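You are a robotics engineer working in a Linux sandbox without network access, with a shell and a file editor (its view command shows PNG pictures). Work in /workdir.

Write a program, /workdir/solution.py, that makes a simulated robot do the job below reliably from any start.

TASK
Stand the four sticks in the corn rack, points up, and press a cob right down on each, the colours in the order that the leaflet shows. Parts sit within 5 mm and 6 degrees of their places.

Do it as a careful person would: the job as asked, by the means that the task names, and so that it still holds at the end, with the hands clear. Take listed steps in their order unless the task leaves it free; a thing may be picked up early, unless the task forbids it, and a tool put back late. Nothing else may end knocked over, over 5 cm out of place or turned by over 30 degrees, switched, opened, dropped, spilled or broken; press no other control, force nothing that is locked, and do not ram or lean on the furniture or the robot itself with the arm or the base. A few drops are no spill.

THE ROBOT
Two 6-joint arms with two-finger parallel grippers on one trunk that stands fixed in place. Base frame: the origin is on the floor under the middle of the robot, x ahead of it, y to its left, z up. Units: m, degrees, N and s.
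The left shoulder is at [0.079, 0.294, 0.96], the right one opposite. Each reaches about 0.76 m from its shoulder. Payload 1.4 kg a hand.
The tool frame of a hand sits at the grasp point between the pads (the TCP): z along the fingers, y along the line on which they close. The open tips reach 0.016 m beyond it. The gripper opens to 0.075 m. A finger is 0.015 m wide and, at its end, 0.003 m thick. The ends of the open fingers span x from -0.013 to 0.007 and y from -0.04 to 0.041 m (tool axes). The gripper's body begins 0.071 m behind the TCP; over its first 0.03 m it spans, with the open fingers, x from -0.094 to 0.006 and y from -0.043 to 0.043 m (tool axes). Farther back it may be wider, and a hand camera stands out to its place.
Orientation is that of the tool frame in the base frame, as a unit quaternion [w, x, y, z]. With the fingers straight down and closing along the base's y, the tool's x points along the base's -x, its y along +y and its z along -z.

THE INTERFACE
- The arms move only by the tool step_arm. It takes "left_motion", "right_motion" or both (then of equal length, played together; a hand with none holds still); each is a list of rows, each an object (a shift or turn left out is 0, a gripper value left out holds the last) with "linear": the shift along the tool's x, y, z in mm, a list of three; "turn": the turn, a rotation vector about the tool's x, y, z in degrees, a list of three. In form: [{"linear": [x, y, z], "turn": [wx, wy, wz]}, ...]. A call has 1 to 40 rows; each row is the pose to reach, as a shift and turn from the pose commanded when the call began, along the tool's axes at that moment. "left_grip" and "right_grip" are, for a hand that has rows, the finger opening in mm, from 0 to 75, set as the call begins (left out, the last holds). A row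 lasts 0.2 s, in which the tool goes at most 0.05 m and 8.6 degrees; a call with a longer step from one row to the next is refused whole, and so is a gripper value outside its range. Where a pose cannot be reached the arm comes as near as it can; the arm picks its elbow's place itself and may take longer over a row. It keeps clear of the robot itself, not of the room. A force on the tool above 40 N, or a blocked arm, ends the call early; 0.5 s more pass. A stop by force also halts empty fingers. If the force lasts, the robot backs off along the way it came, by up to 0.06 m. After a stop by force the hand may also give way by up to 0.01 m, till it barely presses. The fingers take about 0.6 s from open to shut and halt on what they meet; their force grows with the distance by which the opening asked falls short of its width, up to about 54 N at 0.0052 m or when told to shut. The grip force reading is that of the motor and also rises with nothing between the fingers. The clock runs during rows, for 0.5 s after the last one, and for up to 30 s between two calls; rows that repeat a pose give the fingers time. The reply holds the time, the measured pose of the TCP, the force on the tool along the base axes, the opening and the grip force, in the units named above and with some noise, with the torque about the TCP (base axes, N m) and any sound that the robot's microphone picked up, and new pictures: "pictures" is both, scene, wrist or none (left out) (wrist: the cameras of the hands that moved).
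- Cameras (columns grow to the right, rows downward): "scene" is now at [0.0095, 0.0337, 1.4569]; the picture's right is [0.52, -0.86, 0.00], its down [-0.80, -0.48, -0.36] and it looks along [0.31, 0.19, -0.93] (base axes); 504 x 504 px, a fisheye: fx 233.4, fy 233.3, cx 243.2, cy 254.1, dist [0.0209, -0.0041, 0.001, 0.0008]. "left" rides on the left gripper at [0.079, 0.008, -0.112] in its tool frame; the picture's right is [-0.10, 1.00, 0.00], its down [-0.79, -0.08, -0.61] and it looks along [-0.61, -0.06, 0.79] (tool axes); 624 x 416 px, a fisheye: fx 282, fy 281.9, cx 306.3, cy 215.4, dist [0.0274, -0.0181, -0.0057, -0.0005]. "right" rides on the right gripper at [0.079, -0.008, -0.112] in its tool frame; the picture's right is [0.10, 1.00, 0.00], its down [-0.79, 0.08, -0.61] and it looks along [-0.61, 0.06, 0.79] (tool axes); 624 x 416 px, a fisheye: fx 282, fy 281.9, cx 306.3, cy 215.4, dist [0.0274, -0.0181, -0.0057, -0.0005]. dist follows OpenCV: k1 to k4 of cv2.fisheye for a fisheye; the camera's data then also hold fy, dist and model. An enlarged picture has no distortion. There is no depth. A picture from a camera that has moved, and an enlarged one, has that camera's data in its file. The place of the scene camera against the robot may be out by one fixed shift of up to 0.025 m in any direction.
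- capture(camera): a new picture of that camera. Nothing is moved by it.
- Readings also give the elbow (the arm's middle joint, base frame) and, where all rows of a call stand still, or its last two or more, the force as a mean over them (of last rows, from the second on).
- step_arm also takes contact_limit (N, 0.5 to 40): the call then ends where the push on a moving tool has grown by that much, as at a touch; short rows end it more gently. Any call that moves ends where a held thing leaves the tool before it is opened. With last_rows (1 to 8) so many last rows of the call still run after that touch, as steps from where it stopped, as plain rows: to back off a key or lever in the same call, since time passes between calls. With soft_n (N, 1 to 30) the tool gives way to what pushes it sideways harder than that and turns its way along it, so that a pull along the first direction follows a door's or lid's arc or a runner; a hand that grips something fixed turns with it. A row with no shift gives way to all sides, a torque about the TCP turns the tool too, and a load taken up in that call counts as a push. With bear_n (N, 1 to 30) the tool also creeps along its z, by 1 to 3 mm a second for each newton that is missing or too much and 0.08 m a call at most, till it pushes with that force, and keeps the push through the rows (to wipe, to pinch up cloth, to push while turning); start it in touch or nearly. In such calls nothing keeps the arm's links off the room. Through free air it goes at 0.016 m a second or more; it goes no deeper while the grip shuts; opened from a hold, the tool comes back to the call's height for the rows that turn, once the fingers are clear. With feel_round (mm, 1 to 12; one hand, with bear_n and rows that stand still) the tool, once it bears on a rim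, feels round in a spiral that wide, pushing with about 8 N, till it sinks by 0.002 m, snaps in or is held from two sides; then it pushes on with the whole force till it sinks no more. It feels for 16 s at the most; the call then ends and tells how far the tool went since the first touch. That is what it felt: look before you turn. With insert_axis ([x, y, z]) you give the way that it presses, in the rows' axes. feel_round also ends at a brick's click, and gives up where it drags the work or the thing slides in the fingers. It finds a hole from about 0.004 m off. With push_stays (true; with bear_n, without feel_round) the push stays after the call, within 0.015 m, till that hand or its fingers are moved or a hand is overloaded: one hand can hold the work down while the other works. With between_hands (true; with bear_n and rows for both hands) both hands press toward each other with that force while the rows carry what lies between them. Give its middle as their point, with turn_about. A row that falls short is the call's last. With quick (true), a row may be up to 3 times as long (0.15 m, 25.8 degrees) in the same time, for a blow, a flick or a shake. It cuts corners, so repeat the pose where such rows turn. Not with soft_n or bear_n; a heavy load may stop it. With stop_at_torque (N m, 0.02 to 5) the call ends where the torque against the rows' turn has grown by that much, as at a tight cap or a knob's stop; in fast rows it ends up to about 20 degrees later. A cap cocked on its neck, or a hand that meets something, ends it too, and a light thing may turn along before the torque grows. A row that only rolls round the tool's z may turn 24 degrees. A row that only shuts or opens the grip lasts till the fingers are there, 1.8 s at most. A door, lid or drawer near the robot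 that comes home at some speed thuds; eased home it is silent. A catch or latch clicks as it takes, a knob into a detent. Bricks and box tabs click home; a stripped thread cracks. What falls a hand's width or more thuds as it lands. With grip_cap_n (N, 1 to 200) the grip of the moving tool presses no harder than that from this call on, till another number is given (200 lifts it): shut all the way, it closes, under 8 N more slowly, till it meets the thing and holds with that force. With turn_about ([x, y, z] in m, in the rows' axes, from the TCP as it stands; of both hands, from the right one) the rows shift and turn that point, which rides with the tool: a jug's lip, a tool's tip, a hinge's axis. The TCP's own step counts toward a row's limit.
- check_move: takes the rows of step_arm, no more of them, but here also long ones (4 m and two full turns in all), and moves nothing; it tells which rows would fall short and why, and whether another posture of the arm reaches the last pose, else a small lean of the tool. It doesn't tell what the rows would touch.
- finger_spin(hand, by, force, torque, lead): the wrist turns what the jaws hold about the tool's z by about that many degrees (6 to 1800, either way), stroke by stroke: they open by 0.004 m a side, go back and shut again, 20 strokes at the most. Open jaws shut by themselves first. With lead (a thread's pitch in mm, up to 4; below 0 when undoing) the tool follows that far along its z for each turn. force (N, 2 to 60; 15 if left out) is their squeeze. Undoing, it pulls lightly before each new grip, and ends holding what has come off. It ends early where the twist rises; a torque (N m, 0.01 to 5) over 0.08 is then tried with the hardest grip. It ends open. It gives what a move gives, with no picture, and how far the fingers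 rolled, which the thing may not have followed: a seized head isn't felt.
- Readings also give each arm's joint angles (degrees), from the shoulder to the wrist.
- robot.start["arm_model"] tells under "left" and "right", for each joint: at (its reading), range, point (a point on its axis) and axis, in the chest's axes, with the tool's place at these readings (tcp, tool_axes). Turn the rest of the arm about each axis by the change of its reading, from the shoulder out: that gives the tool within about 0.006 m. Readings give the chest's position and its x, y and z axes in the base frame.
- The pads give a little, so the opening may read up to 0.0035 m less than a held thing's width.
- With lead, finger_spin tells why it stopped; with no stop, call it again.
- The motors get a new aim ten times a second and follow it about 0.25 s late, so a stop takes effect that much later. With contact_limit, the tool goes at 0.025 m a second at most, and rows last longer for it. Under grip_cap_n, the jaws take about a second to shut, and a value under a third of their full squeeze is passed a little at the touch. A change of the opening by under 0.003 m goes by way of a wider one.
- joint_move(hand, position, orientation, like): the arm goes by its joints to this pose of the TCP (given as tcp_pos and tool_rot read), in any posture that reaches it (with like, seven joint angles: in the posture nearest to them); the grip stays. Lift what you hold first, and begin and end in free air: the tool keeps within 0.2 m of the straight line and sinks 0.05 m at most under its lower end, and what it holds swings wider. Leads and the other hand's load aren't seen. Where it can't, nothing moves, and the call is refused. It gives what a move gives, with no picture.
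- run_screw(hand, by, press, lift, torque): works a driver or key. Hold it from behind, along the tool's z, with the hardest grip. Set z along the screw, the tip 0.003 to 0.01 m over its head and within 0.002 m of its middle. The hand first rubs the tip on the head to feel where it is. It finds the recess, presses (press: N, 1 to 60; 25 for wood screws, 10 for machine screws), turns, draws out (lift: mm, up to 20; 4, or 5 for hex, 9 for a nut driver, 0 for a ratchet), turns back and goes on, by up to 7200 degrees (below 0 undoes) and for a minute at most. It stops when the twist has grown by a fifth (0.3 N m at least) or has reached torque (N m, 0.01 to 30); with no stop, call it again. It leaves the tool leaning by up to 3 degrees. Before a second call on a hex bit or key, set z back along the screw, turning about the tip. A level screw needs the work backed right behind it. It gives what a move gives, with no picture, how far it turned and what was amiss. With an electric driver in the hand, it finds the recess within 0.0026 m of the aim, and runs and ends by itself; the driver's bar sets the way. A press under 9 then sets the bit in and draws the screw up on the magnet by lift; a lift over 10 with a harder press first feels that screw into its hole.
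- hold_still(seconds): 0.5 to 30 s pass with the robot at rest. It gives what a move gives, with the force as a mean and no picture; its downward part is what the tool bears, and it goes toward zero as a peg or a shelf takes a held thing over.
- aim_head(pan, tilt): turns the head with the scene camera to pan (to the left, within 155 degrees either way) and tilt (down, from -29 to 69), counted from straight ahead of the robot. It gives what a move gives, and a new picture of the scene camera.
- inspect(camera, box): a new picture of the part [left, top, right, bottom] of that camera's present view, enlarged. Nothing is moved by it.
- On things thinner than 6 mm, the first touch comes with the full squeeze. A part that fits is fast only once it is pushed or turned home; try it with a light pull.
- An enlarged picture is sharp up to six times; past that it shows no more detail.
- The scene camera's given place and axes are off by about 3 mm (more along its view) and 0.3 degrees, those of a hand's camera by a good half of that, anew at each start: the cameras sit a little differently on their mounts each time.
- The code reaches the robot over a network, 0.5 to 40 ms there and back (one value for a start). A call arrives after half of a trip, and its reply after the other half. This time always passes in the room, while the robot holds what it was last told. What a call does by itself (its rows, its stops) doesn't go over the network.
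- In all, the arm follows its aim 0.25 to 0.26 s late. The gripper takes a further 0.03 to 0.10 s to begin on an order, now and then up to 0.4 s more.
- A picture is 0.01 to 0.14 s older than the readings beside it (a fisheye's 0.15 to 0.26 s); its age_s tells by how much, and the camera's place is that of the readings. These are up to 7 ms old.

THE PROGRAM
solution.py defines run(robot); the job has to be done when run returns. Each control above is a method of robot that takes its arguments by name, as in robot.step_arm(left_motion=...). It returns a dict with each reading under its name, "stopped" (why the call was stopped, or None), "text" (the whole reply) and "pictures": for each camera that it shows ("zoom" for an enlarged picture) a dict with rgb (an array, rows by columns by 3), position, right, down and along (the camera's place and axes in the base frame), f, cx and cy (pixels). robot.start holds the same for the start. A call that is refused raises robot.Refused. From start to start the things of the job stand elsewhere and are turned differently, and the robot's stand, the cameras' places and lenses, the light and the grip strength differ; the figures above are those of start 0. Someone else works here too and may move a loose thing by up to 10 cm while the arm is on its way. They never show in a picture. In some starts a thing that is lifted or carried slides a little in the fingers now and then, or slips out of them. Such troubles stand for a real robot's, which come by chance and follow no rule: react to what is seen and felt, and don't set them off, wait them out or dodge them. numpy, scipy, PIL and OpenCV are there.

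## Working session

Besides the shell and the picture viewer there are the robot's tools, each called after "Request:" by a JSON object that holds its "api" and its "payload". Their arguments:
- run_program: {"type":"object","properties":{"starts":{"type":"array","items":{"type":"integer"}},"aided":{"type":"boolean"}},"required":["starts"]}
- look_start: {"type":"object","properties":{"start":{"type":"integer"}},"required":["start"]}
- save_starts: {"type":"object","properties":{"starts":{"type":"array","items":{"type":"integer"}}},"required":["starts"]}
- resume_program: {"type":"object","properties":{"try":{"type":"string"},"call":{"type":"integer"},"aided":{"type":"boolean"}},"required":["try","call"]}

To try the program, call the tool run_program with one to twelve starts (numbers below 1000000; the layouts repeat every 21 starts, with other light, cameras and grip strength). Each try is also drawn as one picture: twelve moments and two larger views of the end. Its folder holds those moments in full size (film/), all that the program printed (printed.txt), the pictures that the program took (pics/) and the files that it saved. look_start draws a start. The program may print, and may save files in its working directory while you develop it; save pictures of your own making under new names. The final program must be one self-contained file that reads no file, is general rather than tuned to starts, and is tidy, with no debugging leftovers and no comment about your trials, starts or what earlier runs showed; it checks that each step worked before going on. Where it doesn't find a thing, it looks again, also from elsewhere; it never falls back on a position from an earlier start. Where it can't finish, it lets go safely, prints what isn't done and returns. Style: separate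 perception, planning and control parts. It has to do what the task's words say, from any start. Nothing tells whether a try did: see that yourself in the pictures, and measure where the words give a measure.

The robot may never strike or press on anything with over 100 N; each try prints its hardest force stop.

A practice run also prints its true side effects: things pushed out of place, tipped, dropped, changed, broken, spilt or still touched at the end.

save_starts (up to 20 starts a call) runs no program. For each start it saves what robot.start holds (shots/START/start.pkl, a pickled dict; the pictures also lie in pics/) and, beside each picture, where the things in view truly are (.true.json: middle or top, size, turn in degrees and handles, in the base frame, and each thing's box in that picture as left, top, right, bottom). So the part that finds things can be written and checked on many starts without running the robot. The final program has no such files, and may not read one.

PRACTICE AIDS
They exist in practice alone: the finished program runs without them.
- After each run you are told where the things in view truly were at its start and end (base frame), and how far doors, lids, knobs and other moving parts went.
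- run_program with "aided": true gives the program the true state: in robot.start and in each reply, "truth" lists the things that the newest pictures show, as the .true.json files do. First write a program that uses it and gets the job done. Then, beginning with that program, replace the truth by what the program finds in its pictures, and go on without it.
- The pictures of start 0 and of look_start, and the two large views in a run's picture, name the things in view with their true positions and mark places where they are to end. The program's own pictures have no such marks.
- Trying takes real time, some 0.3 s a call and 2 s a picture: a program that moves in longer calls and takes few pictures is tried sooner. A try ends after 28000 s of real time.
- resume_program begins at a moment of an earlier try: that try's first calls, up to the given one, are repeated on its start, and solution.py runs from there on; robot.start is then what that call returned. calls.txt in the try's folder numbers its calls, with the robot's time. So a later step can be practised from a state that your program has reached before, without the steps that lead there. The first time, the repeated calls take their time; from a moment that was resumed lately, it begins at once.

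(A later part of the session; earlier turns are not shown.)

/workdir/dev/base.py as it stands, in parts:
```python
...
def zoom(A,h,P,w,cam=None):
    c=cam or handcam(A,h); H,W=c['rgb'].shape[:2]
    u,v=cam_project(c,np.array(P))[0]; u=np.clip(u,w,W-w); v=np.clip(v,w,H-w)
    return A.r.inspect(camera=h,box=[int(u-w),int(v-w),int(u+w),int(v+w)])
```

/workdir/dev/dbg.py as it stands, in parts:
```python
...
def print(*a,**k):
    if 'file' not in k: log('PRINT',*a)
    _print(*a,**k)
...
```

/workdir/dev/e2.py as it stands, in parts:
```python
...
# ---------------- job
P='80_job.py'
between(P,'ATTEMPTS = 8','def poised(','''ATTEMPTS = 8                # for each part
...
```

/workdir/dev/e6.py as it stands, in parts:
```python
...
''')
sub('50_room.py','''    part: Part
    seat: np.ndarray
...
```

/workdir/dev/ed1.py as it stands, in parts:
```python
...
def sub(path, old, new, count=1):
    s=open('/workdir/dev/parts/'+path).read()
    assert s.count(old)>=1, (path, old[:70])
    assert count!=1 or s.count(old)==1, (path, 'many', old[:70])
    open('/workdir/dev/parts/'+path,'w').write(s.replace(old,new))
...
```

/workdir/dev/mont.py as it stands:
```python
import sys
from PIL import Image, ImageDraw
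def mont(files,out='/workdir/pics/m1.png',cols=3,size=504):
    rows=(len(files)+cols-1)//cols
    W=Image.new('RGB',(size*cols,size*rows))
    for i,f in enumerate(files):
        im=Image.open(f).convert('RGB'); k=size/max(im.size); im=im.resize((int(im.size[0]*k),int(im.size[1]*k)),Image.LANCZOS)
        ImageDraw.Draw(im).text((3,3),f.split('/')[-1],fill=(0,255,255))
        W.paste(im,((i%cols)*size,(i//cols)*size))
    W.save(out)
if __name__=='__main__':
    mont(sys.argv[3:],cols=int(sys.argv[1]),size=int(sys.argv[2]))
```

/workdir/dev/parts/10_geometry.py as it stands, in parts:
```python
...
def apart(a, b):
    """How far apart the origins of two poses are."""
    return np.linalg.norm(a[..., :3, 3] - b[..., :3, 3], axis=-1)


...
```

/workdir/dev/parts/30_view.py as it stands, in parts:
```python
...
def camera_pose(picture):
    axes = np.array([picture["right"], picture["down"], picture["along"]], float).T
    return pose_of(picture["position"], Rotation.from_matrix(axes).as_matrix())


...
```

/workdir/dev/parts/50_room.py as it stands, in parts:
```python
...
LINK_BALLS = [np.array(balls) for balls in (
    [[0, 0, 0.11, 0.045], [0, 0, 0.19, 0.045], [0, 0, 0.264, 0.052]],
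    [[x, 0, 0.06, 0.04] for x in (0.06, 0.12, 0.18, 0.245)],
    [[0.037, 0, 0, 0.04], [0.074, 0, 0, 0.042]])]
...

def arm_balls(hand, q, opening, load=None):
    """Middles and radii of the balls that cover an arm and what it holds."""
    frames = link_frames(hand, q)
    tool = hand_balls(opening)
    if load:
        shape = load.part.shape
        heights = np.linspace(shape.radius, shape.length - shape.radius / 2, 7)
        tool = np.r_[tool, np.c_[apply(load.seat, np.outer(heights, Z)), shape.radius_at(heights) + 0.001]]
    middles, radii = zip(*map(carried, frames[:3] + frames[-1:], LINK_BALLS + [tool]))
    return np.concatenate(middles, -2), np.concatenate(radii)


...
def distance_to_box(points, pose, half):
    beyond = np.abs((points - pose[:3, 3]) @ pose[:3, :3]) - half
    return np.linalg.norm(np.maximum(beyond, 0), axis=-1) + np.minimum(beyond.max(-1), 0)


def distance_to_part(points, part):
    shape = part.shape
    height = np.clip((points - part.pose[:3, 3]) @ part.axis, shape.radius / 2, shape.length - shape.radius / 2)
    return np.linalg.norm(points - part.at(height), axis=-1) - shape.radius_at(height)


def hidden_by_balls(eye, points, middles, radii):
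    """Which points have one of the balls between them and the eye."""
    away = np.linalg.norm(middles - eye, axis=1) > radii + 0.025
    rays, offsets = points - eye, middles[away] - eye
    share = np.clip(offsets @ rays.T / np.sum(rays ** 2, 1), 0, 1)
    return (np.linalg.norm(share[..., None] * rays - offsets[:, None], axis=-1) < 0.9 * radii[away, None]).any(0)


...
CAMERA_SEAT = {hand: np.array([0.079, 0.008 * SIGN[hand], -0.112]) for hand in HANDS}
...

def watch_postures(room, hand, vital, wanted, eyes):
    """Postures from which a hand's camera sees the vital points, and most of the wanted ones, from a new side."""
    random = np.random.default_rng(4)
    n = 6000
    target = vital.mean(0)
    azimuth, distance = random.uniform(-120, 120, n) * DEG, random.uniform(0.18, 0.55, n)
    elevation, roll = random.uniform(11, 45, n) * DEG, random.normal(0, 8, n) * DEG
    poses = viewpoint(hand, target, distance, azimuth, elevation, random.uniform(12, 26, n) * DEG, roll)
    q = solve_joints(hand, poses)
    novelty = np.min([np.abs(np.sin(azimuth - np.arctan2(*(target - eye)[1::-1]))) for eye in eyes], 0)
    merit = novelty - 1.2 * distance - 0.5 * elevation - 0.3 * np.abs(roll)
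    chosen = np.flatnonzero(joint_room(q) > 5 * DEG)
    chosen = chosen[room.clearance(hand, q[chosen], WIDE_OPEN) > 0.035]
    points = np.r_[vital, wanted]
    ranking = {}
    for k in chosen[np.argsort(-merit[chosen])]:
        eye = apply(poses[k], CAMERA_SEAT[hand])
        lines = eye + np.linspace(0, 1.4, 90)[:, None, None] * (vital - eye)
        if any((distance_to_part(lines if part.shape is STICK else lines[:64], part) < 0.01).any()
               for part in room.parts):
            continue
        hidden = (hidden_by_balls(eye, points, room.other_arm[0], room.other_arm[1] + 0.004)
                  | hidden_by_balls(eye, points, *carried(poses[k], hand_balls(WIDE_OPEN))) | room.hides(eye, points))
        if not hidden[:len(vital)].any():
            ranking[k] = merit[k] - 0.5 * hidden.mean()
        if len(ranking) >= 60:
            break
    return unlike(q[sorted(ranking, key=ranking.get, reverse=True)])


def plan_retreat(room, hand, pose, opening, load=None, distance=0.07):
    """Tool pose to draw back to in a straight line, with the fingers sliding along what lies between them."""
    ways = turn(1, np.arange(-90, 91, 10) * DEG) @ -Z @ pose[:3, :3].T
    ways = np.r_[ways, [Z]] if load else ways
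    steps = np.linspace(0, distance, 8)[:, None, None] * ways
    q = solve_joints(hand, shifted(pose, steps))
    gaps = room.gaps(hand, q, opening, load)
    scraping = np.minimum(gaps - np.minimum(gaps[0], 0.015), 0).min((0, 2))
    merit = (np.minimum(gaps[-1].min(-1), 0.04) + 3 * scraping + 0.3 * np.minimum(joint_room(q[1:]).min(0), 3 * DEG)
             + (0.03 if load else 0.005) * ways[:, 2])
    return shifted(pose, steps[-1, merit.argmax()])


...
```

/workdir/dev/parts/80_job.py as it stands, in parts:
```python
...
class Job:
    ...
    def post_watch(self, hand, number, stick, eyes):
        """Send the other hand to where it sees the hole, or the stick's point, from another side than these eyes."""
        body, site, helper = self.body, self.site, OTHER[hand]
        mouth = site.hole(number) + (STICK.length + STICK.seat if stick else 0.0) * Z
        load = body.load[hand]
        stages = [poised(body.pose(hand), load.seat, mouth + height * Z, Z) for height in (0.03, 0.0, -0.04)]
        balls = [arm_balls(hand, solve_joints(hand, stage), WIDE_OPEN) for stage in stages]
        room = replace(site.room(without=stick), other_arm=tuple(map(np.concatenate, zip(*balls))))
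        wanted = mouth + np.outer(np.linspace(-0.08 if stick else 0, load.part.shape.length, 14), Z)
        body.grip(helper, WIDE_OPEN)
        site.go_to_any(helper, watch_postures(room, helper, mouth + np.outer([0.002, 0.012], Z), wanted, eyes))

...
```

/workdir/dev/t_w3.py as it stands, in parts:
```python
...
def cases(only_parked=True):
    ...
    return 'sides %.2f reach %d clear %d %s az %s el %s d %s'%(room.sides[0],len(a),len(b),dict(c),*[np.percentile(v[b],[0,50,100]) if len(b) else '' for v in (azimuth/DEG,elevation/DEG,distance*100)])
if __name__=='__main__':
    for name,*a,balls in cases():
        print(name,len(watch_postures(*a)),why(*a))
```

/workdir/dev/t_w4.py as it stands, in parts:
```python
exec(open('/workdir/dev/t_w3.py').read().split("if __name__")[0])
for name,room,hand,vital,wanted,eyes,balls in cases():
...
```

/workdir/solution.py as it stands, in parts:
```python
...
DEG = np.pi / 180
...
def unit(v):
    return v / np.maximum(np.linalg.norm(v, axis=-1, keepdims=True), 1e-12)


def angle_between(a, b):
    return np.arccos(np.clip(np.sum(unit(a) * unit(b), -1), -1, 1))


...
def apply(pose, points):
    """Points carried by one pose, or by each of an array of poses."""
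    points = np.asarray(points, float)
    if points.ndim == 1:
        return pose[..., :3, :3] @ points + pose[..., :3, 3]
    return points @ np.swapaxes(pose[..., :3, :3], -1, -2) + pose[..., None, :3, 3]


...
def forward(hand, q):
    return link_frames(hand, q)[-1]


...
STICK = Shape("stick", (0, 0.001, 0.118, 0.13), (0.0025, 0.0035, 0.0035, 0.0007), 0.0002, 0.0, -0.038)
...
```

```bash
cd /workdir/dev; P=../runs/054_start1055/pics; python mont.py 4 380 $P/332_zoom.png $P/334_zoom.png $P/345_zoom.png $P/347_zoom.png $P/458_zoom.png $P/460_zoom.png $P/461_zoom.png $P/473_zoom.png $P/475_zoom.png $P/542_zoom.png $P/544_zoom.png $P/545_zoom.png; python seq.py 054_start1055 200 300; sed -n '414,436p' ../runs/054_start1055/calls.txt | tr '\n' ';'
```

```text
268 call 239 231s r [410. -49. 817.] pitch 78 bend 74 [35. 40. -3. 42. -5. 32.]
284 call 254 245s r [418. -47. 833.] pitch 77 bend 69 [35. 40. -7. 46. -6. 32.]
294 call 263 256s r [496. -26. 897.] pitch 8 bend 111 [ 21.  33.  35. -58.  38.   1.]
296 call 265 258s l [471.  31. 973.] pitch 17 bend 113 [-27.  11.  36. -30. -15. -20.]
316 call 284 275s l [512. -13. 959.] pitch 16 bend 100 [-29.  24.  24. -31. -13. -21.]
318 call 286 276s r [473. -73. 945.] pitch 8 bend 119 [ 15.  19.  43. -51.  43.  -0.]
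332 call 299 293s l [784. 204. 915.] pitch 14 bend 28 [-12.  70. -48.  -7.  24.  -9.]
334 call 301 294s r [658. -25. 900.] pitch 26 bend 37 [ 16.  61. -39.  14.  41. -28.]
414 423.4 s step_arm;415 423.4 s check_move;416 426.4 s step_arm;417 427.4 s hold_still;418 427.4 s inspect;419 428.5 s hold_still;420 428.5 s inspect;421 428.6 s inspect;422 429.2 s check_move;423 430.7 s step_arm;424 430.7 s check_move;425 432.8 s step_arm;426 432.9 s check_move;427 433.8 s step_arm;428 434.0 s check_move;429 434.0 s check_move;430 435.3 s step_arm;431 435.4 s inspect;432 436.4 s hold_still;433 436.4 s inspect;434 437.5 s hold_still;435 437.5 s inspect;436 438.0 s check_move;
```

View /workdir/pics/m1.png

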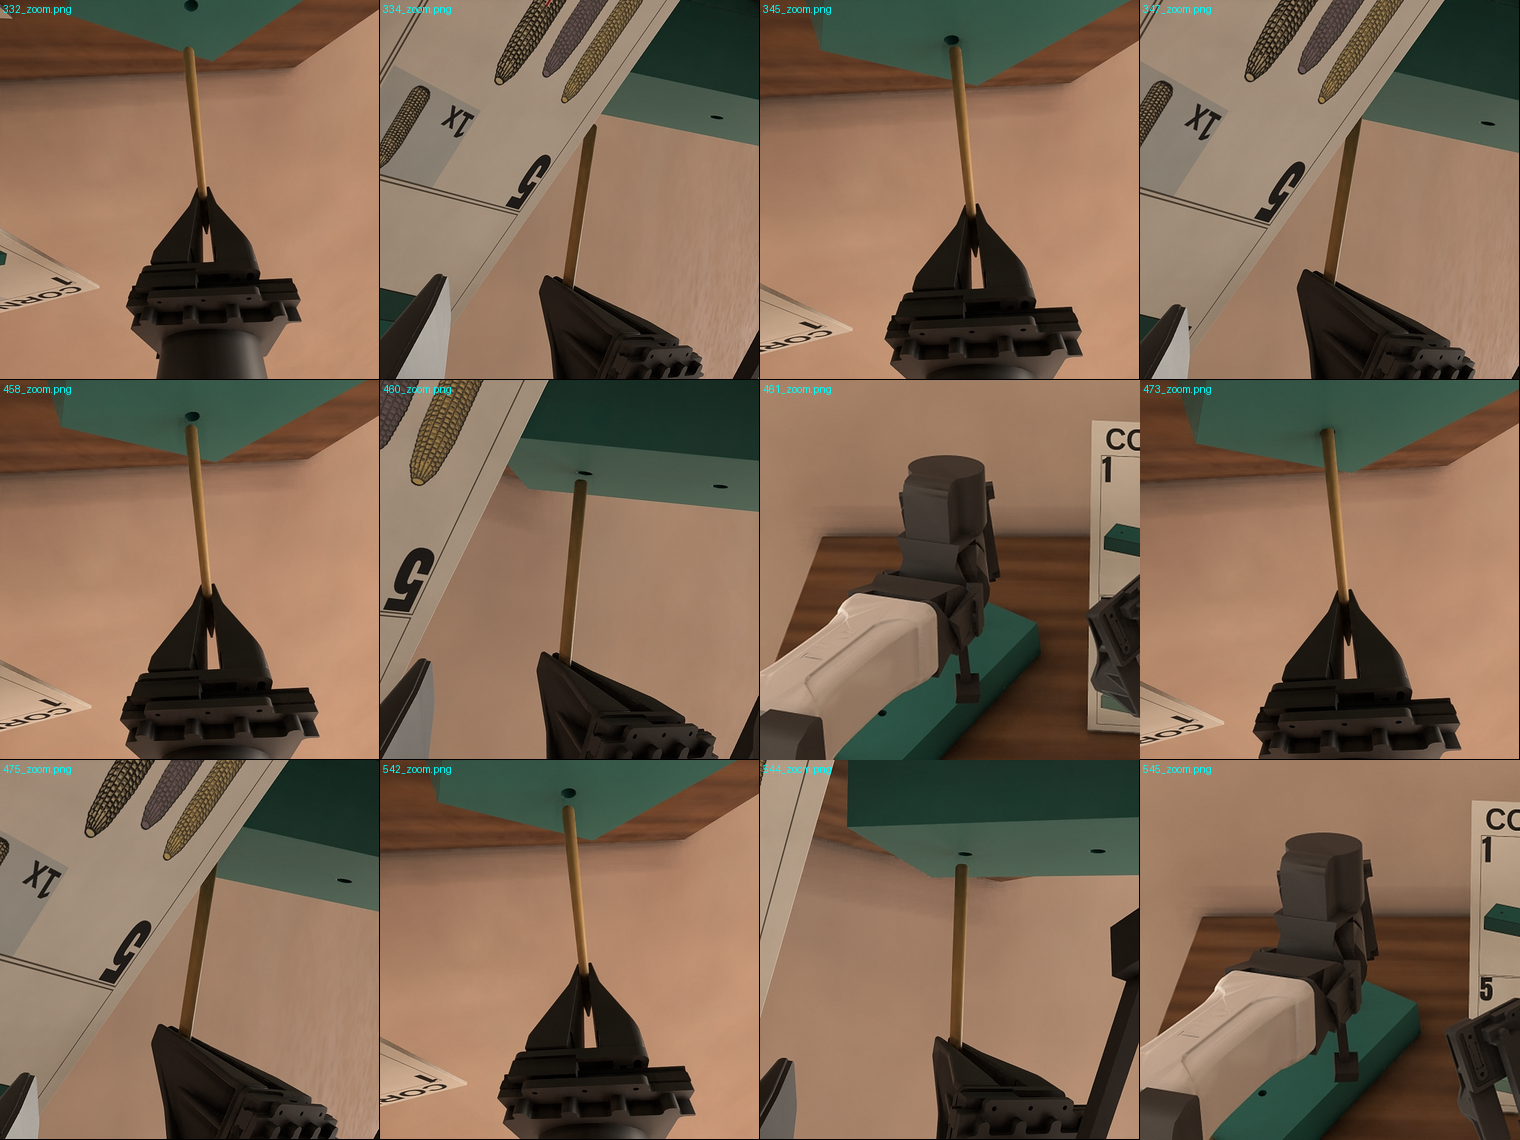

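```bash
cd /workdir/dev; cat > t_b5.py <<'EOF'
from seq import *
from mont import mont
files=[]
for d in sorted(glob.glob('/workdir/runs/%s*'%sys.argv[1])):
    key = lambda f: int(f.split('/')[-1].split('_')[0]); P=[]; F=[]
    for f in sorted(glob.glob(d+'/pics/*zoom.json'), key=key):
        p = camera_pose(json.load(open(f)))
        if p[2,3]<1.35: P.append(p); F.append(f[:-4]+'png')
    i=0
    while i<len(P)-3:
        n=1
        while i+2*n+1<len(P) and apart(P[i],P[i+2*n])<.04: n+=1
        if n>1:
            if int(sys.argv[2])<=n<=int(sys.argv[3]):
                print(d[-4:],n,key(F[i]),[ (P[i+2*k+1][:3,3]*1000).astype(int).tolist() for k in range(n) if k==0 or apart(P[i+2*k+1],P[i+2*k-1])>.02],[key(F[i+2*k]) for k in range(n)])
                files+=[F[i+2],F[i+3]]
            i+=2*n
        else: i+=1
mont(files[:18],cols=6,size=270)
EOF
python t_b5.py 054 7 20
```

```text
1020 10 173 [[591, -100, 853]] [173, 186, 195, 202, 214, 227, 238, 253, 266, 277]
1020 10 510 [[588, -242, 849]] [510, 522, 535, 543, 549, 558, 569, 581, 594, 602]
1020 8 1012 [[605, -349, 957]] [1012, 1022, 1029, 1038, 1072, 1086, 1099, 1112]
1034 7 585 [[554, 9, 849]] [585, 598, 610, 622, 634, 646, 657]
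1050 7 397 [[508, -176, 846]] [397, 410, 418, 429, 438, 444, 456]
1054 8 177 [[585, -28, 877]] [177, 189, 202, 211, 222, 236, 249, 262]
1056 15 454 [[560, 265, 852], [503, 183, 850], [561, 270, 850]] [454, 466, 479, 490, 502, 515, 529, 542, 554, 567, 581, 591, 604, 615, 627]
1062 8 178 [[588, -99, 851]] [178, 187, 200, 212, 225, 238, 252, 265]
```

View /workdir/pics/m1.png

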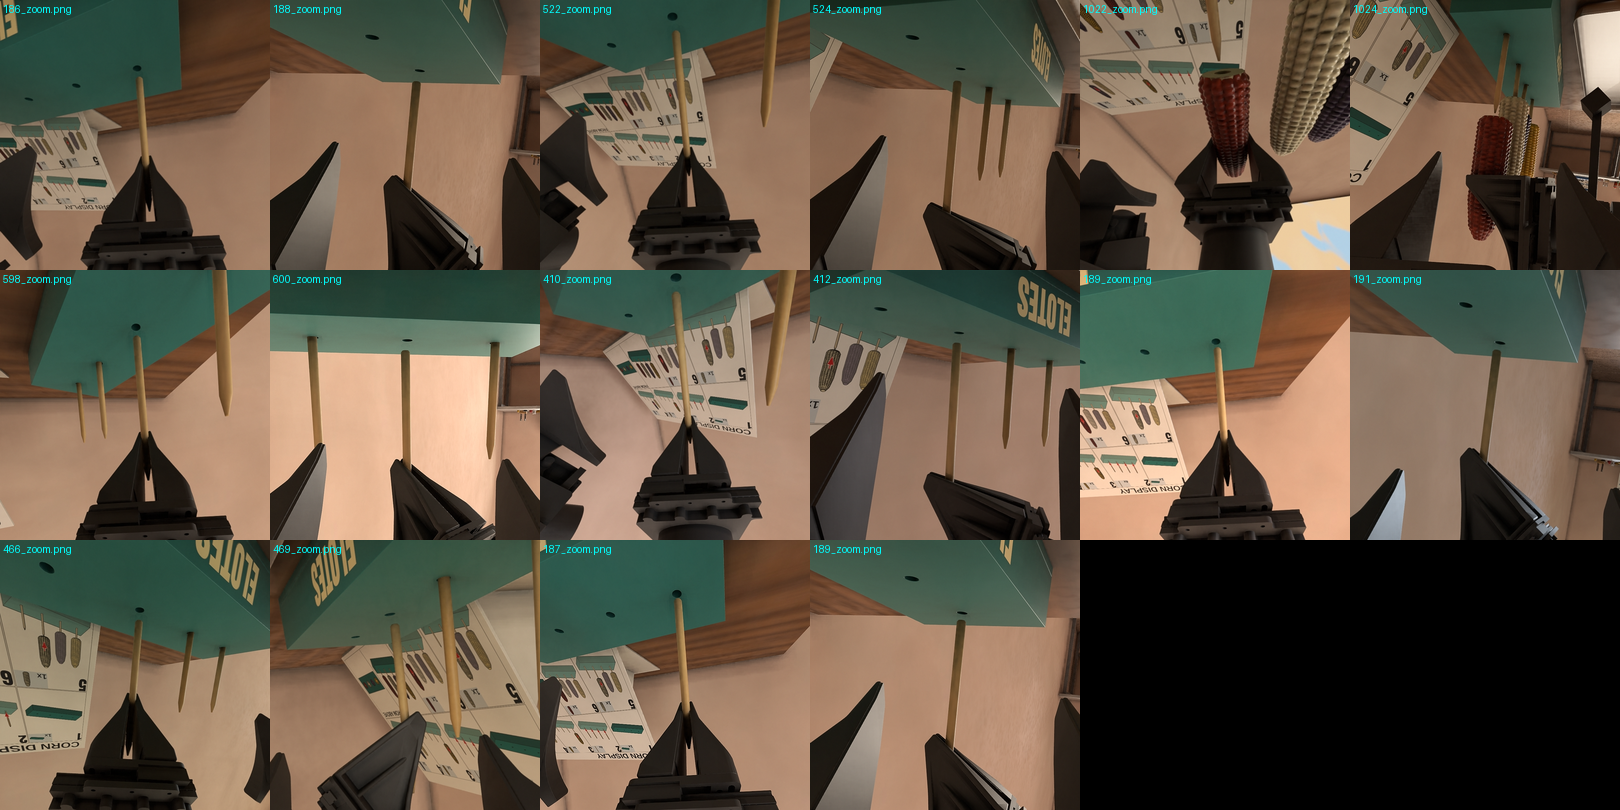

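```bash
cd /workdir/dev; cat ed1.py build.sh; head -20 lib.py; cp -r parts parts_v9; python - <<'EOF'
from ed1 import *
sub('50_room.py','''def watch_postures(room, hand, vital, wanted, eyes):
    """Postures from which a hand's camera sees the vital points, and most of the wanted ones, from a new side."""
''','''def watch_postures(room, hand, vital, wanted, eyes, screen):
    """Postures from which a hand's camera sees the vital points, and most of the wanted ones, past a screen of balls.

    Those that see them from another side than these eyes come first.
    """
''')
sub('50_room.py','''        if any((distance_to_part(lines if part.shape is STICK else lines[:64], part) < 0.01).any()
               for part in room.parts):
            continue
        hidden = (hidden_by_balls(eye, points, room.other_arm[0], room.other_arm[1] + 0.004)
''','''        gaps = [distance_to_part(lines if part.shape is STICK else lines[:64], part).min() for part in room.parts]
        gaps += [distance_to_box(lines[:48], *box).min() for box in room.boxes[1:]]
        if any(gap < 0.01 for gap in gaps):
            continue
        hidden = (hidden_by_balls(eye, points, screen[0], screen[1] + 0.004)
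''')
sub('50_room.py','''def arm_balls(hand, q, opening, load=None):''','''def joined(sets):
    """One set of balls made of several."""
    middles, radii = zip(*sets)
    return np.concatenate(middles, -2), np.concatenate(radii)


def arm_balls(hand, q, opening, load=None):''')
sub('50_room.py','''    middles, radii = zip(*map(carried, frames[:3] + frames[-1:], LINK_BALLS + [tool]))
    return np.concatenate(middles, -2), np.concatenate(radii)
''','''    return joined(map(carried, frames[:3] + frames[-1:], LINK_BALLS + [tool]))
''')
sub('80_job.py','''        room = replace(site.room(without=stick), other_arm=tuple(map(np.concatenate, zip(*balls))))
        wanted =''','''        room = replace(site.room(without=stick), other_arm=joined(balls))
        vital = mouth + np.outer([0.002, 0.012], Z)
        wanted =''')
sub('80_job.py','''watch_postures(room, helper, mouth + np.outer([0.002, 0.012], Z), wanted, eyes))''','''watch_postures(room, helper, vital, wanted, eyes, joined(balls[:2])))''')
EOF
cat > t_w5.py <<'EOF'
exec(open('/workdir/dev/t_w3.py').read().split("if __name__")[0])
s=open('/workdir/dev/parts_v9/50_room.py').read(); exec(s[s.index('def watch_postures'):s.index('def plan_retreat')].replace('watch_postures','old_watch'))
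def desc(Q,hand,vital,eyes):
    if not len(Q): return 'NONE'
    e=apply(forward(hand,Q[0]),CAMERA_SEAT[hand]); v=vital[0]-e; w=vital[0]-eyes[0]
    return 'n%d ang %.0f el %.0f d %.0f'%(len(Q),angle_between(v*[1,1,0],w*[1,1,0])/DEG,np.arcsin(-unit(v)[2])/DEG,np.linalg.norm(v)*100)
same=0
for name,room,hand,vital,wanted,eyes,balls in cases(False):
    if int(name[:4])<1016: continue
    a=desc(old_watch(room,hand,vital,wanted,eyes),hand,vital,eyes); b=desc(watch_postures(room,hand,vital,wanted,eyes,joined(balls[:2])),hand,vital,eyes)
    if a==b and a!='NONE': same+=1
    else: print(name,'|',a,'|',b)
print('same',same)
EOF
cp ../solution.py /tmp/solution_054.py; ./build.sh; time python t_w5.py
```

```text
import re
def sub(path, old, new, count=1):
    s=open('/workdir/dev/parts/'+path).read()
    assert s.count(old)>=1, (path, old[:70])
    assert count!=1 or s.count(old)==1, (path, 'many', old[:70])
    open('/workdir/dev/parts/'+path,'w').write(s.replace(old,new))
def between(path, a, b, new):
    s=open('/workdir/dev/parts/'+path).read()
    i=s.index(a); j=s.index(b,i) if b else len(s)
    open('/workdir/dev/parts/'+path,'w').write(s[:i]+new+s[j:])
#!/bin/bash
# build.sh [extra files]: parts + extras -> solution.py
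cd /workdir/dev; cat parts/*.py "$@" > ../solution.py; python3 -m py_compile ../solution.py && wc -l ../solution.py
import glob,pickle,time,json,sys,os
from PIL import Image
for f in sorted(glob.glob('/workdir/dev/parts/*.py')): exec(compile(open(f).read(),f,'exec'))
np.set_printoptions(precision=2,suppress=True,linewidth=200)
def loadpic(f):
    j=json.load(open(f.replace('.png','.json'))); j['rgb']=np.array(Image.open(f).convert('RGB')); return j
2757 ../solution.py
1016 L8 stick3 l n3  | n4 ang 92 el 13 d 24 | n4 ang 75 el 13 d 26
1016 L8 cob0 l n2 P | NONE | n4 ang 71 el 12 d 28
1016 L8 cob1 l n2  | NONE | n4 ang 53 el 14 d 34
1016 L8 cob2 l n4  | NONE | n4 ang 58 el 14 d 34
1016 L8 cob3 l n2  | NONE | n4 ang 79 el 15 d 26
1017 L9 cob0 l n2  | n4 ang 90 el 13 d 32 | n4 ang 88 el 15 d 32
1018 L10 cob0 l n2  | n4 ang 108 el 12 d 28 | n4 ang 105 el 13 d 26
1018 L10 cob2 r n2  | n2 ang 91 el 12 d 35 | n4 ang 81 el 15 d 31
1019 L11 stick1 l n4  | n4 ang 87 el 15 d 27 | n4 ang 82 el 13 d 29
1019 L11 cob0 l n2 P | n4 ang 73 el 12 d 45 | n4 ang 80 el 14 d 33
1019 L11 cob2 l n2  | n2 ang 31 el 12 d 47 | n4 ang 52 el 15 d 31
1019 L11 cob3 l n4  | n2 ang 34 el 12 d 44 | n4 ang 52 el 15 d 31
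1020 L12 cob2 l n4  | NONE | n4 ang 106 el 13 d 29
1020 L12 cob2 r n3 P | n4 ang 87 el 15 d 31 | n4 ang 85 el 16 d 29
1021 L13 stick0 l n2  | n4 ang 77 el 14 d 34 | n4 ang 80 el 13 d 32
1021 L13 cob1 l n2 P | n1 ang 77 el 12 d 45 | n4 ang 71 el 15 d 34
1038 L9 stick0 l n5  | n4 ang 81 el 12 d 28 | n4 ang 100 el 13 d 27
1038 L9 cob3 r n2  | n4 ang 77 el 15 d 33 | n4 ang 74 el 14 d 32
1020 L12 cob2 l n10  | NONE | n4 ang 88 el 13 d 29
1020 L12 stick3 r n4  | n4 ang 90 el 13 d 31 | n4 ang 81 el 15 d 26
1054 L4 cob1 l n2 P | NONE | n4 ang 43 el 12 d 45
1054 L4 cob2 l n4  | n4 ang 48 el 14 d 41 | n4 ang 46 el 15 d 34
1054 L4 cob3 l n4 P | NONE | n4 ang 47 el 15 d 34
1056 L6 stick1 l n4  | n4 ang 98 el 13 d 27 | n4 ang 75 el 13 d 26
1056 L6 cob0 l n2 P | NONE | n4 ang 67 el 15 d 34
1056 L6 cob1 l n2  | NONE | n4 ang 73 el 13 d 29
1056 L6 cob2 r n2  | n4 ang 78 el 17 d 34 | n4 ang 68 el 15 d 31
1062 L12 cob2 l n3  | NONE | n4 ang 85 el 13 d 29
1062 L12 stick3 r n5  | n4 ang 93 el 13 d 31 | n4 ang 84 el 15 d 26
1062 L12 cob0 l n3  | n4 ang 97 el 13 d 29 | n4 ang 87 el 16 d 33
1063 L13 cob1 l n2 P | n2 ang 77 el 12 d 45 | n4 ang 71 el 15 d 34
1068 L18 cob2 l n6  | NONE | n4 ang 81 el 12 d 35
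1068 L18 cob1 l n2  | n4 ang 51 el 14 d 38 | n4 ang 48 el 12 d 35
1070 L20 stick0 l n6  | n4 ang 79 el 13 d 31 | n4 ang 70 el 14 d 29
same 104
real	0m57.806s
user	0m50.346s
sys	0m7.548s
```

```bash
cd /workdir; awk 'length>120' solution.py | wc -l; python -m pyflakes solution.py 2>&1 | head; df -h /workdir | tail -1; du -sh runs
```

```text
0
python3.13: No module named pyflakes
/dev/vda        252G   13G   69G  17% /
12G	runs
```

Request:
{"api": "run_program", "payload": {"starts": [1100,1103,1104,1105,1110,1112,1114,1115,1117,1118,1119,1120]}}

```text
start 1100: the program ran to its end; ended at 761 s after 761 calls; force stops 0; side effects: none; picture: runs/055_start1100/film.png
truly, at the start (base frame, m): corn rack middle [0.638, 0.178, 0.762], turned -85.0 degrees; corn stick middle [0.465, -0.06, 0.759], turned -91.0 degrees; corn stick middle [0.464, -0.094, 0.759], turned -91.0 degrees; corn stick middle [0.463, -0.128, 0.759], turned -91.0 degrees; corn stick middle [0.463, -0.162, 0.759], turned -91.0 degrees; yellow corn cob middle [0.446, 0.203, 0.765], turned -91.0 degrees; purple corn cob middle [0.45, 0.357, 0.765], turned -91.0 degrees; white corn cob middle [0.445, 0.126, 0.765], turned -91.0 degrees; red corn cob middle [0.448, 0.28, 0.765], turned -91.0 degrees; cob tray middle [0.447, 0.242, 0.747], turned -91.0 degrees; stick rest middle [0.461, -0.111, 0.748], turned -91.0 degrees
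truly, at the end (base frame, m): corn rack middle [0.638, 0.178, 0.762], turned -85.0 degrees; corn stick middle [0.626, 0.284, 0.812], turned 23.0 degrees; corn stick middle [0.636, 0.214, 0.812], turned -35.0 degrees; corn stick middle [0.643, 0.145, 0.812], turned -49.0 degrees; corn stick middle [0.648, 0.075, 0.812], turned -12.0 degrees; yellow corn cob middle [0.622, 0.286, 0.912], turned -104.0 degrees; purple corn cob middle [0.639, 0.218, 0.912], turned -50.0 degrees; white corn cob middle [0.647, 0.148, 0.912], turned -57.0 degrees; red corn cob middle [0.648, 0.078, 0.912], turned -57.0 degrees; stick rest middle [0.461, -0.111, 0.748], turned -91.0 degrees; cob tray middle [0.447, 0.242, 0.747], turned -91.0 degrees

start 1103: the program ran to its end; ended at 955 s after 944 calls; force stops 0; side effects: none; picture: runs/055_start1103/film.png
truly, at the start (base frame, m): corn rack middle [0.6, 0.13, 0.762], turned -90.0 degrees; corn stick middle [0.463, -0.05, 0.759], turned -93.0 degrees; corn stick middle [0.461, -0.083, 0.759], turned -93.0 degrees; corn stick middle [0.459, -0.117, 0.759], turned -93.0 degrees; corn stick middle [0.457, -0.151, 0.759], turned -93.0 degrees; yellow corn cob middle [0.412, 0.192, 0.765], turned -96.0 degrees; purple corn cob middle [0.428, 0.345, 0.765], turned -96.0 degrees; white corn cob middle [0.404, 0.115, 0.765], turned -96.0 degrees; red corn cob middle [0.42, 0.268, 0.765], turned -96.0 degrees; cob tray middle [0.416, 0.23, 0.747], turned -96.0 degrees; stick rest middle [0.457, -0.1, 0.748], turned -93.0 degrees
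truly, at the end (base frame, m): corn rack middle [0.6, 0.13, 0.762], turned -90.0 degrees; corn stick middle [0.601, 0.233, 0.812], turned -36.0 degrees; corn stick middle [0.602, 0.163, 0.812], turned -54.0 degrees; corn stick middle [0.599, 0.096, 0.812], turned -56.0 degrees; corn stick middle [0.599, 0.026, 0.812], turned -59.0 degrees; yellow corn cob middle [0.605, 0.229, 0.912], turned -90.0 degrees; purple corn cob middle [0.606, 0.16, 0.912], turned -83.0 degrees; white corn cob middle [0.599, 0.098, 0.912], turned 137.0 degrees; red corn cob middle [0.598, 0.027, 0.912], turned -61.0 degrees; cob tray middle [0.416, 0.23, 0.747], turned -96.0 degrees; stick rest middle [0.457, -0.1, 0.748], turned -93.0 degrees
cob 3: the white cob is not where it was

start 1104: the program ran to its end; ended at 849 s after 856 calls; force stops 0; side effects: none; picture: runs/055_start1104/film.png
truly, at the start (base frame, m): corn rack middle [0.7, 0.03, 0.762], turned -90.0 degrees; corn stick middle [0.559, -0.146, 0.759], turned -82.0 degrees; corn stick middle [0.564, -0.179, 0.759], turned -82.0 degrees; corn stick middle [0.568, -0.213, 0.759], turned -82.0 degrees; corn stick middle [0.573, -0.247, 0.759], turned -82.0 degrees; yellow corn cob middle [0.519, 0.057, 0.765], turned -83.0 degrees; purple corn cob middle [0.5, 0.209, 0.765], turned -83.0 degrees; white corn cob middle [0.529, -0.02, 0.765], turned -83.0 degrees; red corn cob middle [0.51, 0.133, 0.765], turned -83.0 degrees; cob tray middle [0.515, 0.095, 0.747], turned -83.0 degrees
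truly, at the end (base frame, m): corn rack middle [0.7, 0.03, 0.762], turned -90.0 degrees; corn stick middle [0.698, 0.136, 0.812], turned -55.0 degrees; corn stick middle [0.702, 0.067, 0.812], turned -11.0 degrees; corn stick middle [0.702, -0.004, 0.812], turned -15.0 degrees; corn stick middle [0.699, -0.074, 0.812], turned -55.0 degrees; yellow corn cob middle [0.694, 0.14, 0.912], turned -112.0 degrees; purple corn cob middle [0.705, 0.07, 0.912], turned -88.0 degrees; white corn cob middle [0.706, 0.0, 0.912], turned -82.0 degrees; red corn cob middle [0.697, -0.073, 0.912], turned -92.0 degrees; stick rest middle [0.563, -0.197, 0.748], turned -82.0 degrees

start 1105: the program ran to its end; ended at 810 s after 789 calls; force stops 0; side effects: none; picture: runs/055_start1105/film.png
truly, at the start (base frame, m): corn rack middle [0.7, 0.13, 0.762], turned -90.0 degrees; corn stick middle [0.537, -0.104, 0.759], turned -69.0 degrees; corn stick middle [0.549, -0.136, 0.759], turned -69.0 degrees; corn stick middle [0.561, -0.168, 0.759], turned -69.0 degrees; corn stick middle [0.573, -0.2, 0.759], turned -69.0 degrees; yellow corn cob middle [0.516, 0.166, 0.765], turned -94.0 degrees; purple corn cob middle [0.527, 0.32, 0.765], turned -94.0 degrees; white corn cob middle [0.511, 0.09, 0.765], turned -94.0 degrees; red corn cob middle [0.522, 0.243, 0.765], turned -94.0 degrees; cob tray middle [0.519, 0.205, 0.747], turned -94.0 degrees; stick rest middle [0.552, -0.153, 0.748], turned -69.0 degrees
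truly, at the end (base frame, m): corn rack middle [0.7, 0.13, 0.762], turned -90.0 degrees; corn stick middle [0.702, 0.236, 0.812], turned -52.0 degrees; corn stick middle [0.698, 0.166, 0.812], turned -56.0 degrees; corn stick middle [0.699, 0.093, 0.812], turned -24.0 degrees; corn stick middle [0.701, 0.026, 0.812], turned 2.0 degrees; yellow corn cob middle [0.706, 0.239, 0.912], turned -114.0 degrees; purple corn cob middle [0.695, 0.169, 0.912], turned -84.0 degrees; white corn cob middle [0.697, 0.09, 0.912], turned -61.0 degrees; red corn cob middle [0.705, 0.027, 0.912], turned -84.0 degrees; stick rest middle [0.552, -0.152, 0.748], turned -69.0 degrees; cob tray middle [0.519, 0.205, 0.747], turned -94.0 degrees

start 1110: the program ran to its end; ended at 1244 s after 1243 calls; force stops 0; side effects: none; picture: runs/055_start1110/film.png
truly, at the start (base frame, m): corn rack middle [0.746, 0.072, 0.762], turned -88.0 degrees; corn stick middle [0.506, -0.07, 0.759], turned -54.0 degrees; corn stick middle [0.525, -0.098, 0.759], turned -54.0 degrees; corn stick middle [0.545, -0.125, 0.759], turned -54.0 degrees; corn stick middle [0.565, -0.153, 0.759], turned -54.0 degrees; yellow corn cob middle [0.561, 0.126, 0.765], turned -92.0 degrees; purple corn cob middle [0.566, 0.28, 0.765], turned -92.0 degrees; white corn cob middle [0.558, 0.049, 0.765], turned -92.0 degrees; red corn cob middle [0.563, 0.203, 0.765], turned -92.0 degrees; stick rest middle [0.533, -0.113, 0.748], turned -54.0 degrees; cob tray middle [0.562, 0.164, 0.747], turned -92.0 degrees
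truly, at the end (base frame, m): corn rack middle [0.746, 0.072, 0.762], turned -88.0 degrees; corn stick middle [0.741, 0.175, 0.812], turned 2.0 degrees; corn stick middle [0.743, 0.105, 0.812], turned -17.0 degrees; corn stick middle [0.747, 0.035, 0.812], turned -29.0 degrees; corn stick middle [0.749, -0.033, 0.812], turned -103.0 degrees; yellow corn cob middle [0.738, 0.171, 0.912], turned -79.0 degrees; purple corn cob middle [0.739, 0.102, 0.912], turned -84.0 degrees; white corn cob middle [0.746, 0.031, 0.912], turned -76.0 degrees; red corn cob middle [0.746, -0.033, 0.912], turned -174.0 degrees; stick rest middle [0.532, -0.109, 0.748], turned -57.0 degrees
stick 4: the stick needs another grip

start 1112: the program ran to its end; ended at 953 s after 949 calls; force stops 0; side effects: none; picture: runs/055_start1112/film.png
truly, at the start (base frame, m): corn rack middle [0.747, 0.092, 0.762], turned -92.0 degrees; corn stick middle [0.554, -0.063, 0.759], turned -110.0 degrees; corn stick middle [0.543, -0.095, 0.759], turned -110.0 degrees; corn stick middle [0.531, -0.127, 0.759], turned -110.0 degrees; corn stick middle [0.52, -0.159, 0.759], turned -110.0 degrees; yellow corn cob middle [0.555, 0.14, 0.765], turned -96.0 degrees; purple corn cob middle [0.571, 0.293, 0.765], turned -96.0 degrees; white corn cob middle [0.547, 0.063, 0.765], turned -96.0 degrees; red corn cob middle [0.563, 0.216, 0.765], turned -96.0 degrees; cob tray middle [0.559, 0.178, 0.747], turned -96.0 degrees; stick rest middle [0.534, -0.11, 0.748], turned -110.0 degrees
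truly, at the end (base frame, m): corn rack middle [0.747, 0.092, 0.762], turned -92.0 degrees; corn stick middle [0.752, 0.198, 0.812], turned -19.0 degrees; corn stick middle [0.75, 0.128, 0.812], turned -19.0 degrees; corn stick middle [0.748, 0.056, 0.812], turned -14.0 degrees; corn stick middle [0.742, -0.013, 0.812], turned -54.0 degrees; yellow corn cob middle [0.756, 0.202, 0.912], turned -81.0 degrees; purple corn cob middle [0.754, 0.132, 0.912], turned -86.0 degrees; white corn cob middle [0.751, 0.052, 0.912], turned -78.0 degrees; red corn cob middle [0.739, -0.014, 0.912], turned 175.0 degrees; stick rest middle [0.534, -0.11, 0.748], turned -110.0 degrees

start 1114: the program ran to its end; ended at 769 s after 777 calls; force stops 0; side effects: none; picture: runs/055_start1114/film.png
truly, at the start (base frame, m): corn rack middle [0.587, 0.151, 0.762], turned -91.0 degrees; corn stick middle [0.507, -0.093, 0.759], turned -64.0 degrees; corn stick middle [0.522, -0.123, 0.759], turned -64.0 degrees; corn stick middle [0.537, -0.154, 0.759], turned -64.0 degrees; corn stick middle [0.551, -0.185, 0.759], turned -64.0 degrees; yellow corn cob middle [0.408, 0.194, 0.765], turned -88.0 degrees; purple corn cob middle [0.403, 0.348, 0.765], turned -88.0 degrees; white corn cob middle [0.411, 0.117, 0.765], turned -88.0 degrees; red corn cob middle [0.406, 0.271, 0.765], turned -88.0 degrees; cob tray middle [0.407, 0.233, 0.747], turned -88.0 degrees; stick rest middle [0.527, -0.14, 0.748], turned -64.0 degrees
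truly, at the end (base frame, m): corn rack middle [0.586, 0.151, 0.762], turned -91.0 degrees; corn stick middle [0.59, 0.254, 0.812], turned -1.0 degrees; corn stick middle [0.588, 0.185, 0.812], turned -50.0 degrees; corn stick middle [0.587, 0.115, 0.812], turned -15.0 degrees; corn stick middle [0.585, 0.047, 0.812], turned -68.0 degrees; yellow corn cob middle [0.593, 0.25, 0.912], turned -91.0 degrees; purple corn cob middle [0.592, 0.181, 0.912], turned -62.0 degrees; white corn cob middle [0.591, 0.111, 0.912], turned -63.0 degrees; red corn cob middle [0.588, 0.048, 0.912], turned -61.0 degrees; cob tray middle [0.407, 0.233, 0.747], turned -88.0 degrees; stick rest middle [0.527, -0.14, 0.748], turned -64.0 degrees

start 1115: the program ran to its end; ended at 786 s after 797 calls; force stops 0; side effects: none; picture: runs/055_start1115/film.png
truly, at the start (base frame, m): corn rack middle [0.584, 0.101, 0.762], turned -88.0 degrees; corn stick middle [0.516, -0.116, 0.759], turned -120.0 degrees; corn stick middle [0.499, -0.146, 0.759], turned -120.0 degrees; corn stick middle [0.482, -0.175, 0.759], turned -120.0 degrees; corn stick middle [0.465, -0.204, 0.759], turned -120.0 degrees; yellow corn cob middle [0.409, 0.198, 0.765], turned -90.0 degrees; purple corn cob middle [0.41, 0.352, 0.765], turned -90.0 degrees; white corn cob middle [0.408, 0.121, 0.765], turned -90.0 degrees; red corn cob middle [0.409, 0.275, 0.765], turned -90.0 degrees; stick rest middle [0.488, -0.159, 0.748], turned -120.0 degrees; cob tray middle [0.409, 0.237, 0.747], turned -90.0 degrees
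truly, at the end (base frame, m): corn rack middle [0.584, 0.101, 0.762], turned -88.0 degrees; corn stick middle [0.581, 0.208, 0.812], turned -16.0 degrees; corn stick middle [0.584, 0.135, 0.812], turned -130.0 degrees; corn stick middle [0.587, 0.065, 0.812], turned -29.0 degrees; corn stick middle [0.589, -0.003, 0.812], turned -41.0 degrees; yellow corn cob middle [0.585, 0.211, 0.912], turned -103.0 degrees; purple corn cob middle [0.588, 0.132, 0.912], turned -54.0 degrees; white corn cob middle [0.59, 0.061, 0.912], turned -58.0 degrees; red corn cob middle [0.593, -0.002, 0.912], turned -61.0 degrees; cob tray middle [0.409, 0.237, 0.747], turned -90.0 degrees; stick rest middle [0.488, -0.159, 0.748], turned -120.0 degrees

start 1117: the program ran to its end; ended at 851 s after 836 calls; force stops 0; side effects: none; picture: runs/055_start1117/film.png
truly, at the start (base frame, m): corn rack middle [0.699, 0.167, 0.762], turned -90.0 degrees; corn stick middle [0.56, -0.087, 0.759], turned -106.0 degrees; corn stick middle [0.551, -0.12, 0.759], turned -106.0 degrees; corn stick middle [0.541, -0.153, 0.759], turned -106.0 degrees; corn stick middle [0.532, -0.185, 0.759], turned -106.0 degrees; yellow corn cob middle [0.515, 0.175, 0.765], turned -88.0 degrees; purple corn cob middle [0.51, 0.329, 0.765], turned -88.0 degrees; white corn cob middle [0.518, 0.098, 0.765], turned -88.0 degrees; red corn cob middle [0.513, 0.252, 0.765], turned -88.0 degrees; cob tray middle [0.514, 0.213, 0.747], turned -88.0 degrees; stick rest middle [0.543, -0.136, 0.748], turned -106.0 degrees
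truly, at the end (base frame, m): corn rack middle [0.699, 0.167, 0.762], turned -90.0 degrees; corn stick middle [0.698, 0.274, 0.812], turned 0.0 degrees; corn stick middle [0.701, 0.204, 0.812], turned -54.0 degrees; corn stick middle [0.697, 0.131, 0.812], turned -54.0 degrees; corn stick middle [0.7, 0.063, 0.812], turned 10.0 degrees; yellow corn cob middle [0.694, 0.278, 0.912], turned -87.0 degrees; purple corn cob middle [0.705, 0.207, 0.912], turned -139.0 degrees; white corn cob middle [0.693, 0.128, 0.912], turned -61.0 degrees; red corn cob middle [0.703, 0.065, 0.912], turned -62.0 degrees; stick rest middle [0.543, -0.135, 0.748], turned -106.0 degrees; cob tray middle [0.514, 0.213, 0.747], turned -88.0 degrees

start 1118: the program ran to its end; ended at 918 s after 925 calls; force stops 0; side effects: none; picture: runs/055_start1118/film.png
truly, at the start (base frame, m): corn rack middle [0.721, 0.19, 0.762], turned 166.0 degrees; corn stick middle [0.439, -0.013, 0.759], turned -86.0 degrees; corn stick middle [0.441, -0.046, 0.759], turned -86.0 degrees; corn stick middle [0.443, -0.08, 0.759], turned -86.0 degrees; corn stick middle [0.446, -0.114, 0.759], turned -86.0 degrees; yellow corn cob middle [0.449, 0.195, 0.765], turned -89.0 degrees; purple corn cob middle [0.446, 0.349, 0.765], turned -89.0 degrees; white corn cob middle [0.45, 0.118, 0.765], turned -89.0 degrees; red corn cob middle [0.448, 0.272, 0.765], turned -89.0 degrees; cob tray middle [0.448, 0.233, 0.747], turned -89.0 degrees; stick rest middle [0.439, -0.064, 0.748], turned -86.0 degrees
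truly, at the end (base frame, m): corn rack middle [0.718, 0.196, 0.762], turned 163.0 degrees; corn stick middle [0.617, 0.228, 0.812], turned -40.0 degrees; corn stick middle [0.817, 0.165, 0.812], turned 33.0 degrees; corn stick middle [0.75, 0.185, 0.812], turned -23.0 degrees; corn stick middle [0.684, 0.208, 0.812], turned -24.0 degrees; yellow corn cob middle [0.812, 0.163, 0.912], turned -56.0 degrees; purple corn cob middle [0.746, 0.182, 0.912], turned -71.0 degrees; white corn cob middle [0.682, 0.213, 0.912], turned -97.0 degrees; red corn cob middle [0.614, 0.23, 0.912], turned -96.0 degrees; cob tray middle [0.448, 0.233, 0.747], turned -89.0 degrees; stick rest middle [0.439, -0.064, 0.748], turned -86.0 degrees

start 1119: the program ran to its end; ended at 876 s after 887 calls; force stops 0; side effects: none; picture: runs/055_start1119/film.png
truly, at the start (base frame, m): corn rack middle [0.7, 0.03, 0.762], turned -90.0 degrees; corn stick middle [0.475, -0.125, 0.759], turned -100.0 degrees; corn stick middle [0.469, -0.158, 0.759], turned -100.0 degrees; corn stick middle [0.463, -0.192, 0.759], turned -100.0 degrees; corn stick middle [0.457, -0.225, 0.759], turned -100.0 degrees; yellow corn cob middle [0.526, 0.08, 0.765], turned -92.0 degrees; purple corn cob middle [0.531, 0.234, 0.765], turned -92.0 degrees; white corn cob middle [0.523, 0.003, 0.765], turned -92.0 degrees; red corn cob middle [0.529, 0.157, 0.765], turned -92.0 degrees; stick rest middle [0.463, -0.175, 0.748], turned -100.0 degrees; cob tray middle [0.527, 0.119, 0.747], turned -92.0 degrees
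truly, at the end (base frame, m): corn rack middle [0.7, 0.03, 0.762], turned -90.0 degrees; corn stick middle [0.702, 0.136, 0.812], turned -54.0 degrees; corn stick middle [0.702, 0.066, 0.812], turned -14.0 degrees; corn stick middle [0.698, -0.004, 0.812], turned -88.0 degrees; corn stick middle [0.699, -0.076, 0.812], turned -89.0 degrees; yellow corn cob middle [0.706, 0.139, 0.912], turned -80.0 degrees; purple corn cob middle [0.706, 0.069, 0.912], turned -86.0 degrees; white corn cob middle [0.694, -0.001, 0.912], turned -76.0 degrees; red corn cob middle [0.697, -0.079, 0.912], turned -153.0 degrees; stick rest middle [0.463, -0.175, 0.748], turned -100.0 degrees

start 1120: the program ran to its end; ended at 822 s after 803 calls; force stops 0; side effects: none; picture: runs/055_start1120/film.png
truly, at the start (base frame, m): corn rack middle [0.582, 0.124, 0.762], turned -84.0 degrees; corn stick middle [0.408, -0.084, 0.759], turned -72.0 degrees; corn stick middle [0.419, -0.116, 0.759], turned -72.0 degrees; corn stick middle [0.429, -0.149, 0.759], turned -72.0 degrees; corn stick middle [0.439, -0.181, 0.759], turned -72.0 degrees; yellow corn cob middle [0.396, 0.182, 0.765], turned -89.0 degrees; purple corn cob middle [0.394, 0.336, 0.765], turned -89.0 degrees; white corn cob middle [0.397, 0.105, 0.765], turned -89.0 degrees; red corn cob middle [0.395, 0.259, 0.765], turned -89.0 degrees; cob tray middle [0.395, 0.221, 0.747], turned -89.0 degrees; stick rest middle [0.421, -0.133, 0.748], turned -72.0 degrees
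truly, at the end (base frame, m): corn rack middle [0.581, 0.124, 0.762], turned -84.0 degrees; corn stick middle [0.572, 0.23, 0.812], turned 15.0 degrees; corn stick middle [0.58, 0.158, 0.812], turned 1.0 degrees; corn stick middle [0.587, 0.09, 0.812], turned -53.0 degrees; corn stick middle [0.592, 0.018, 0.812], turned -21.0 degrees; yellow corn cob middle [0.575, 0.232, 0.912], turned -89.0 degrees; purple corn cob middle [0.583, 0.154, 0.912], turned -59.0 degrees; white corn cob middle [0.59, 0.092, 0.912], turned -53.0 degrees; red corn cob middle [0.591, 0.015, 0.912], turned -60.0 degrees; stick rest middle [0.421, -0.133, 0.748], turned -72.0 degrees; cob tray middle [0.395, 0.22, 0.747], turned -89.0 degrees
```

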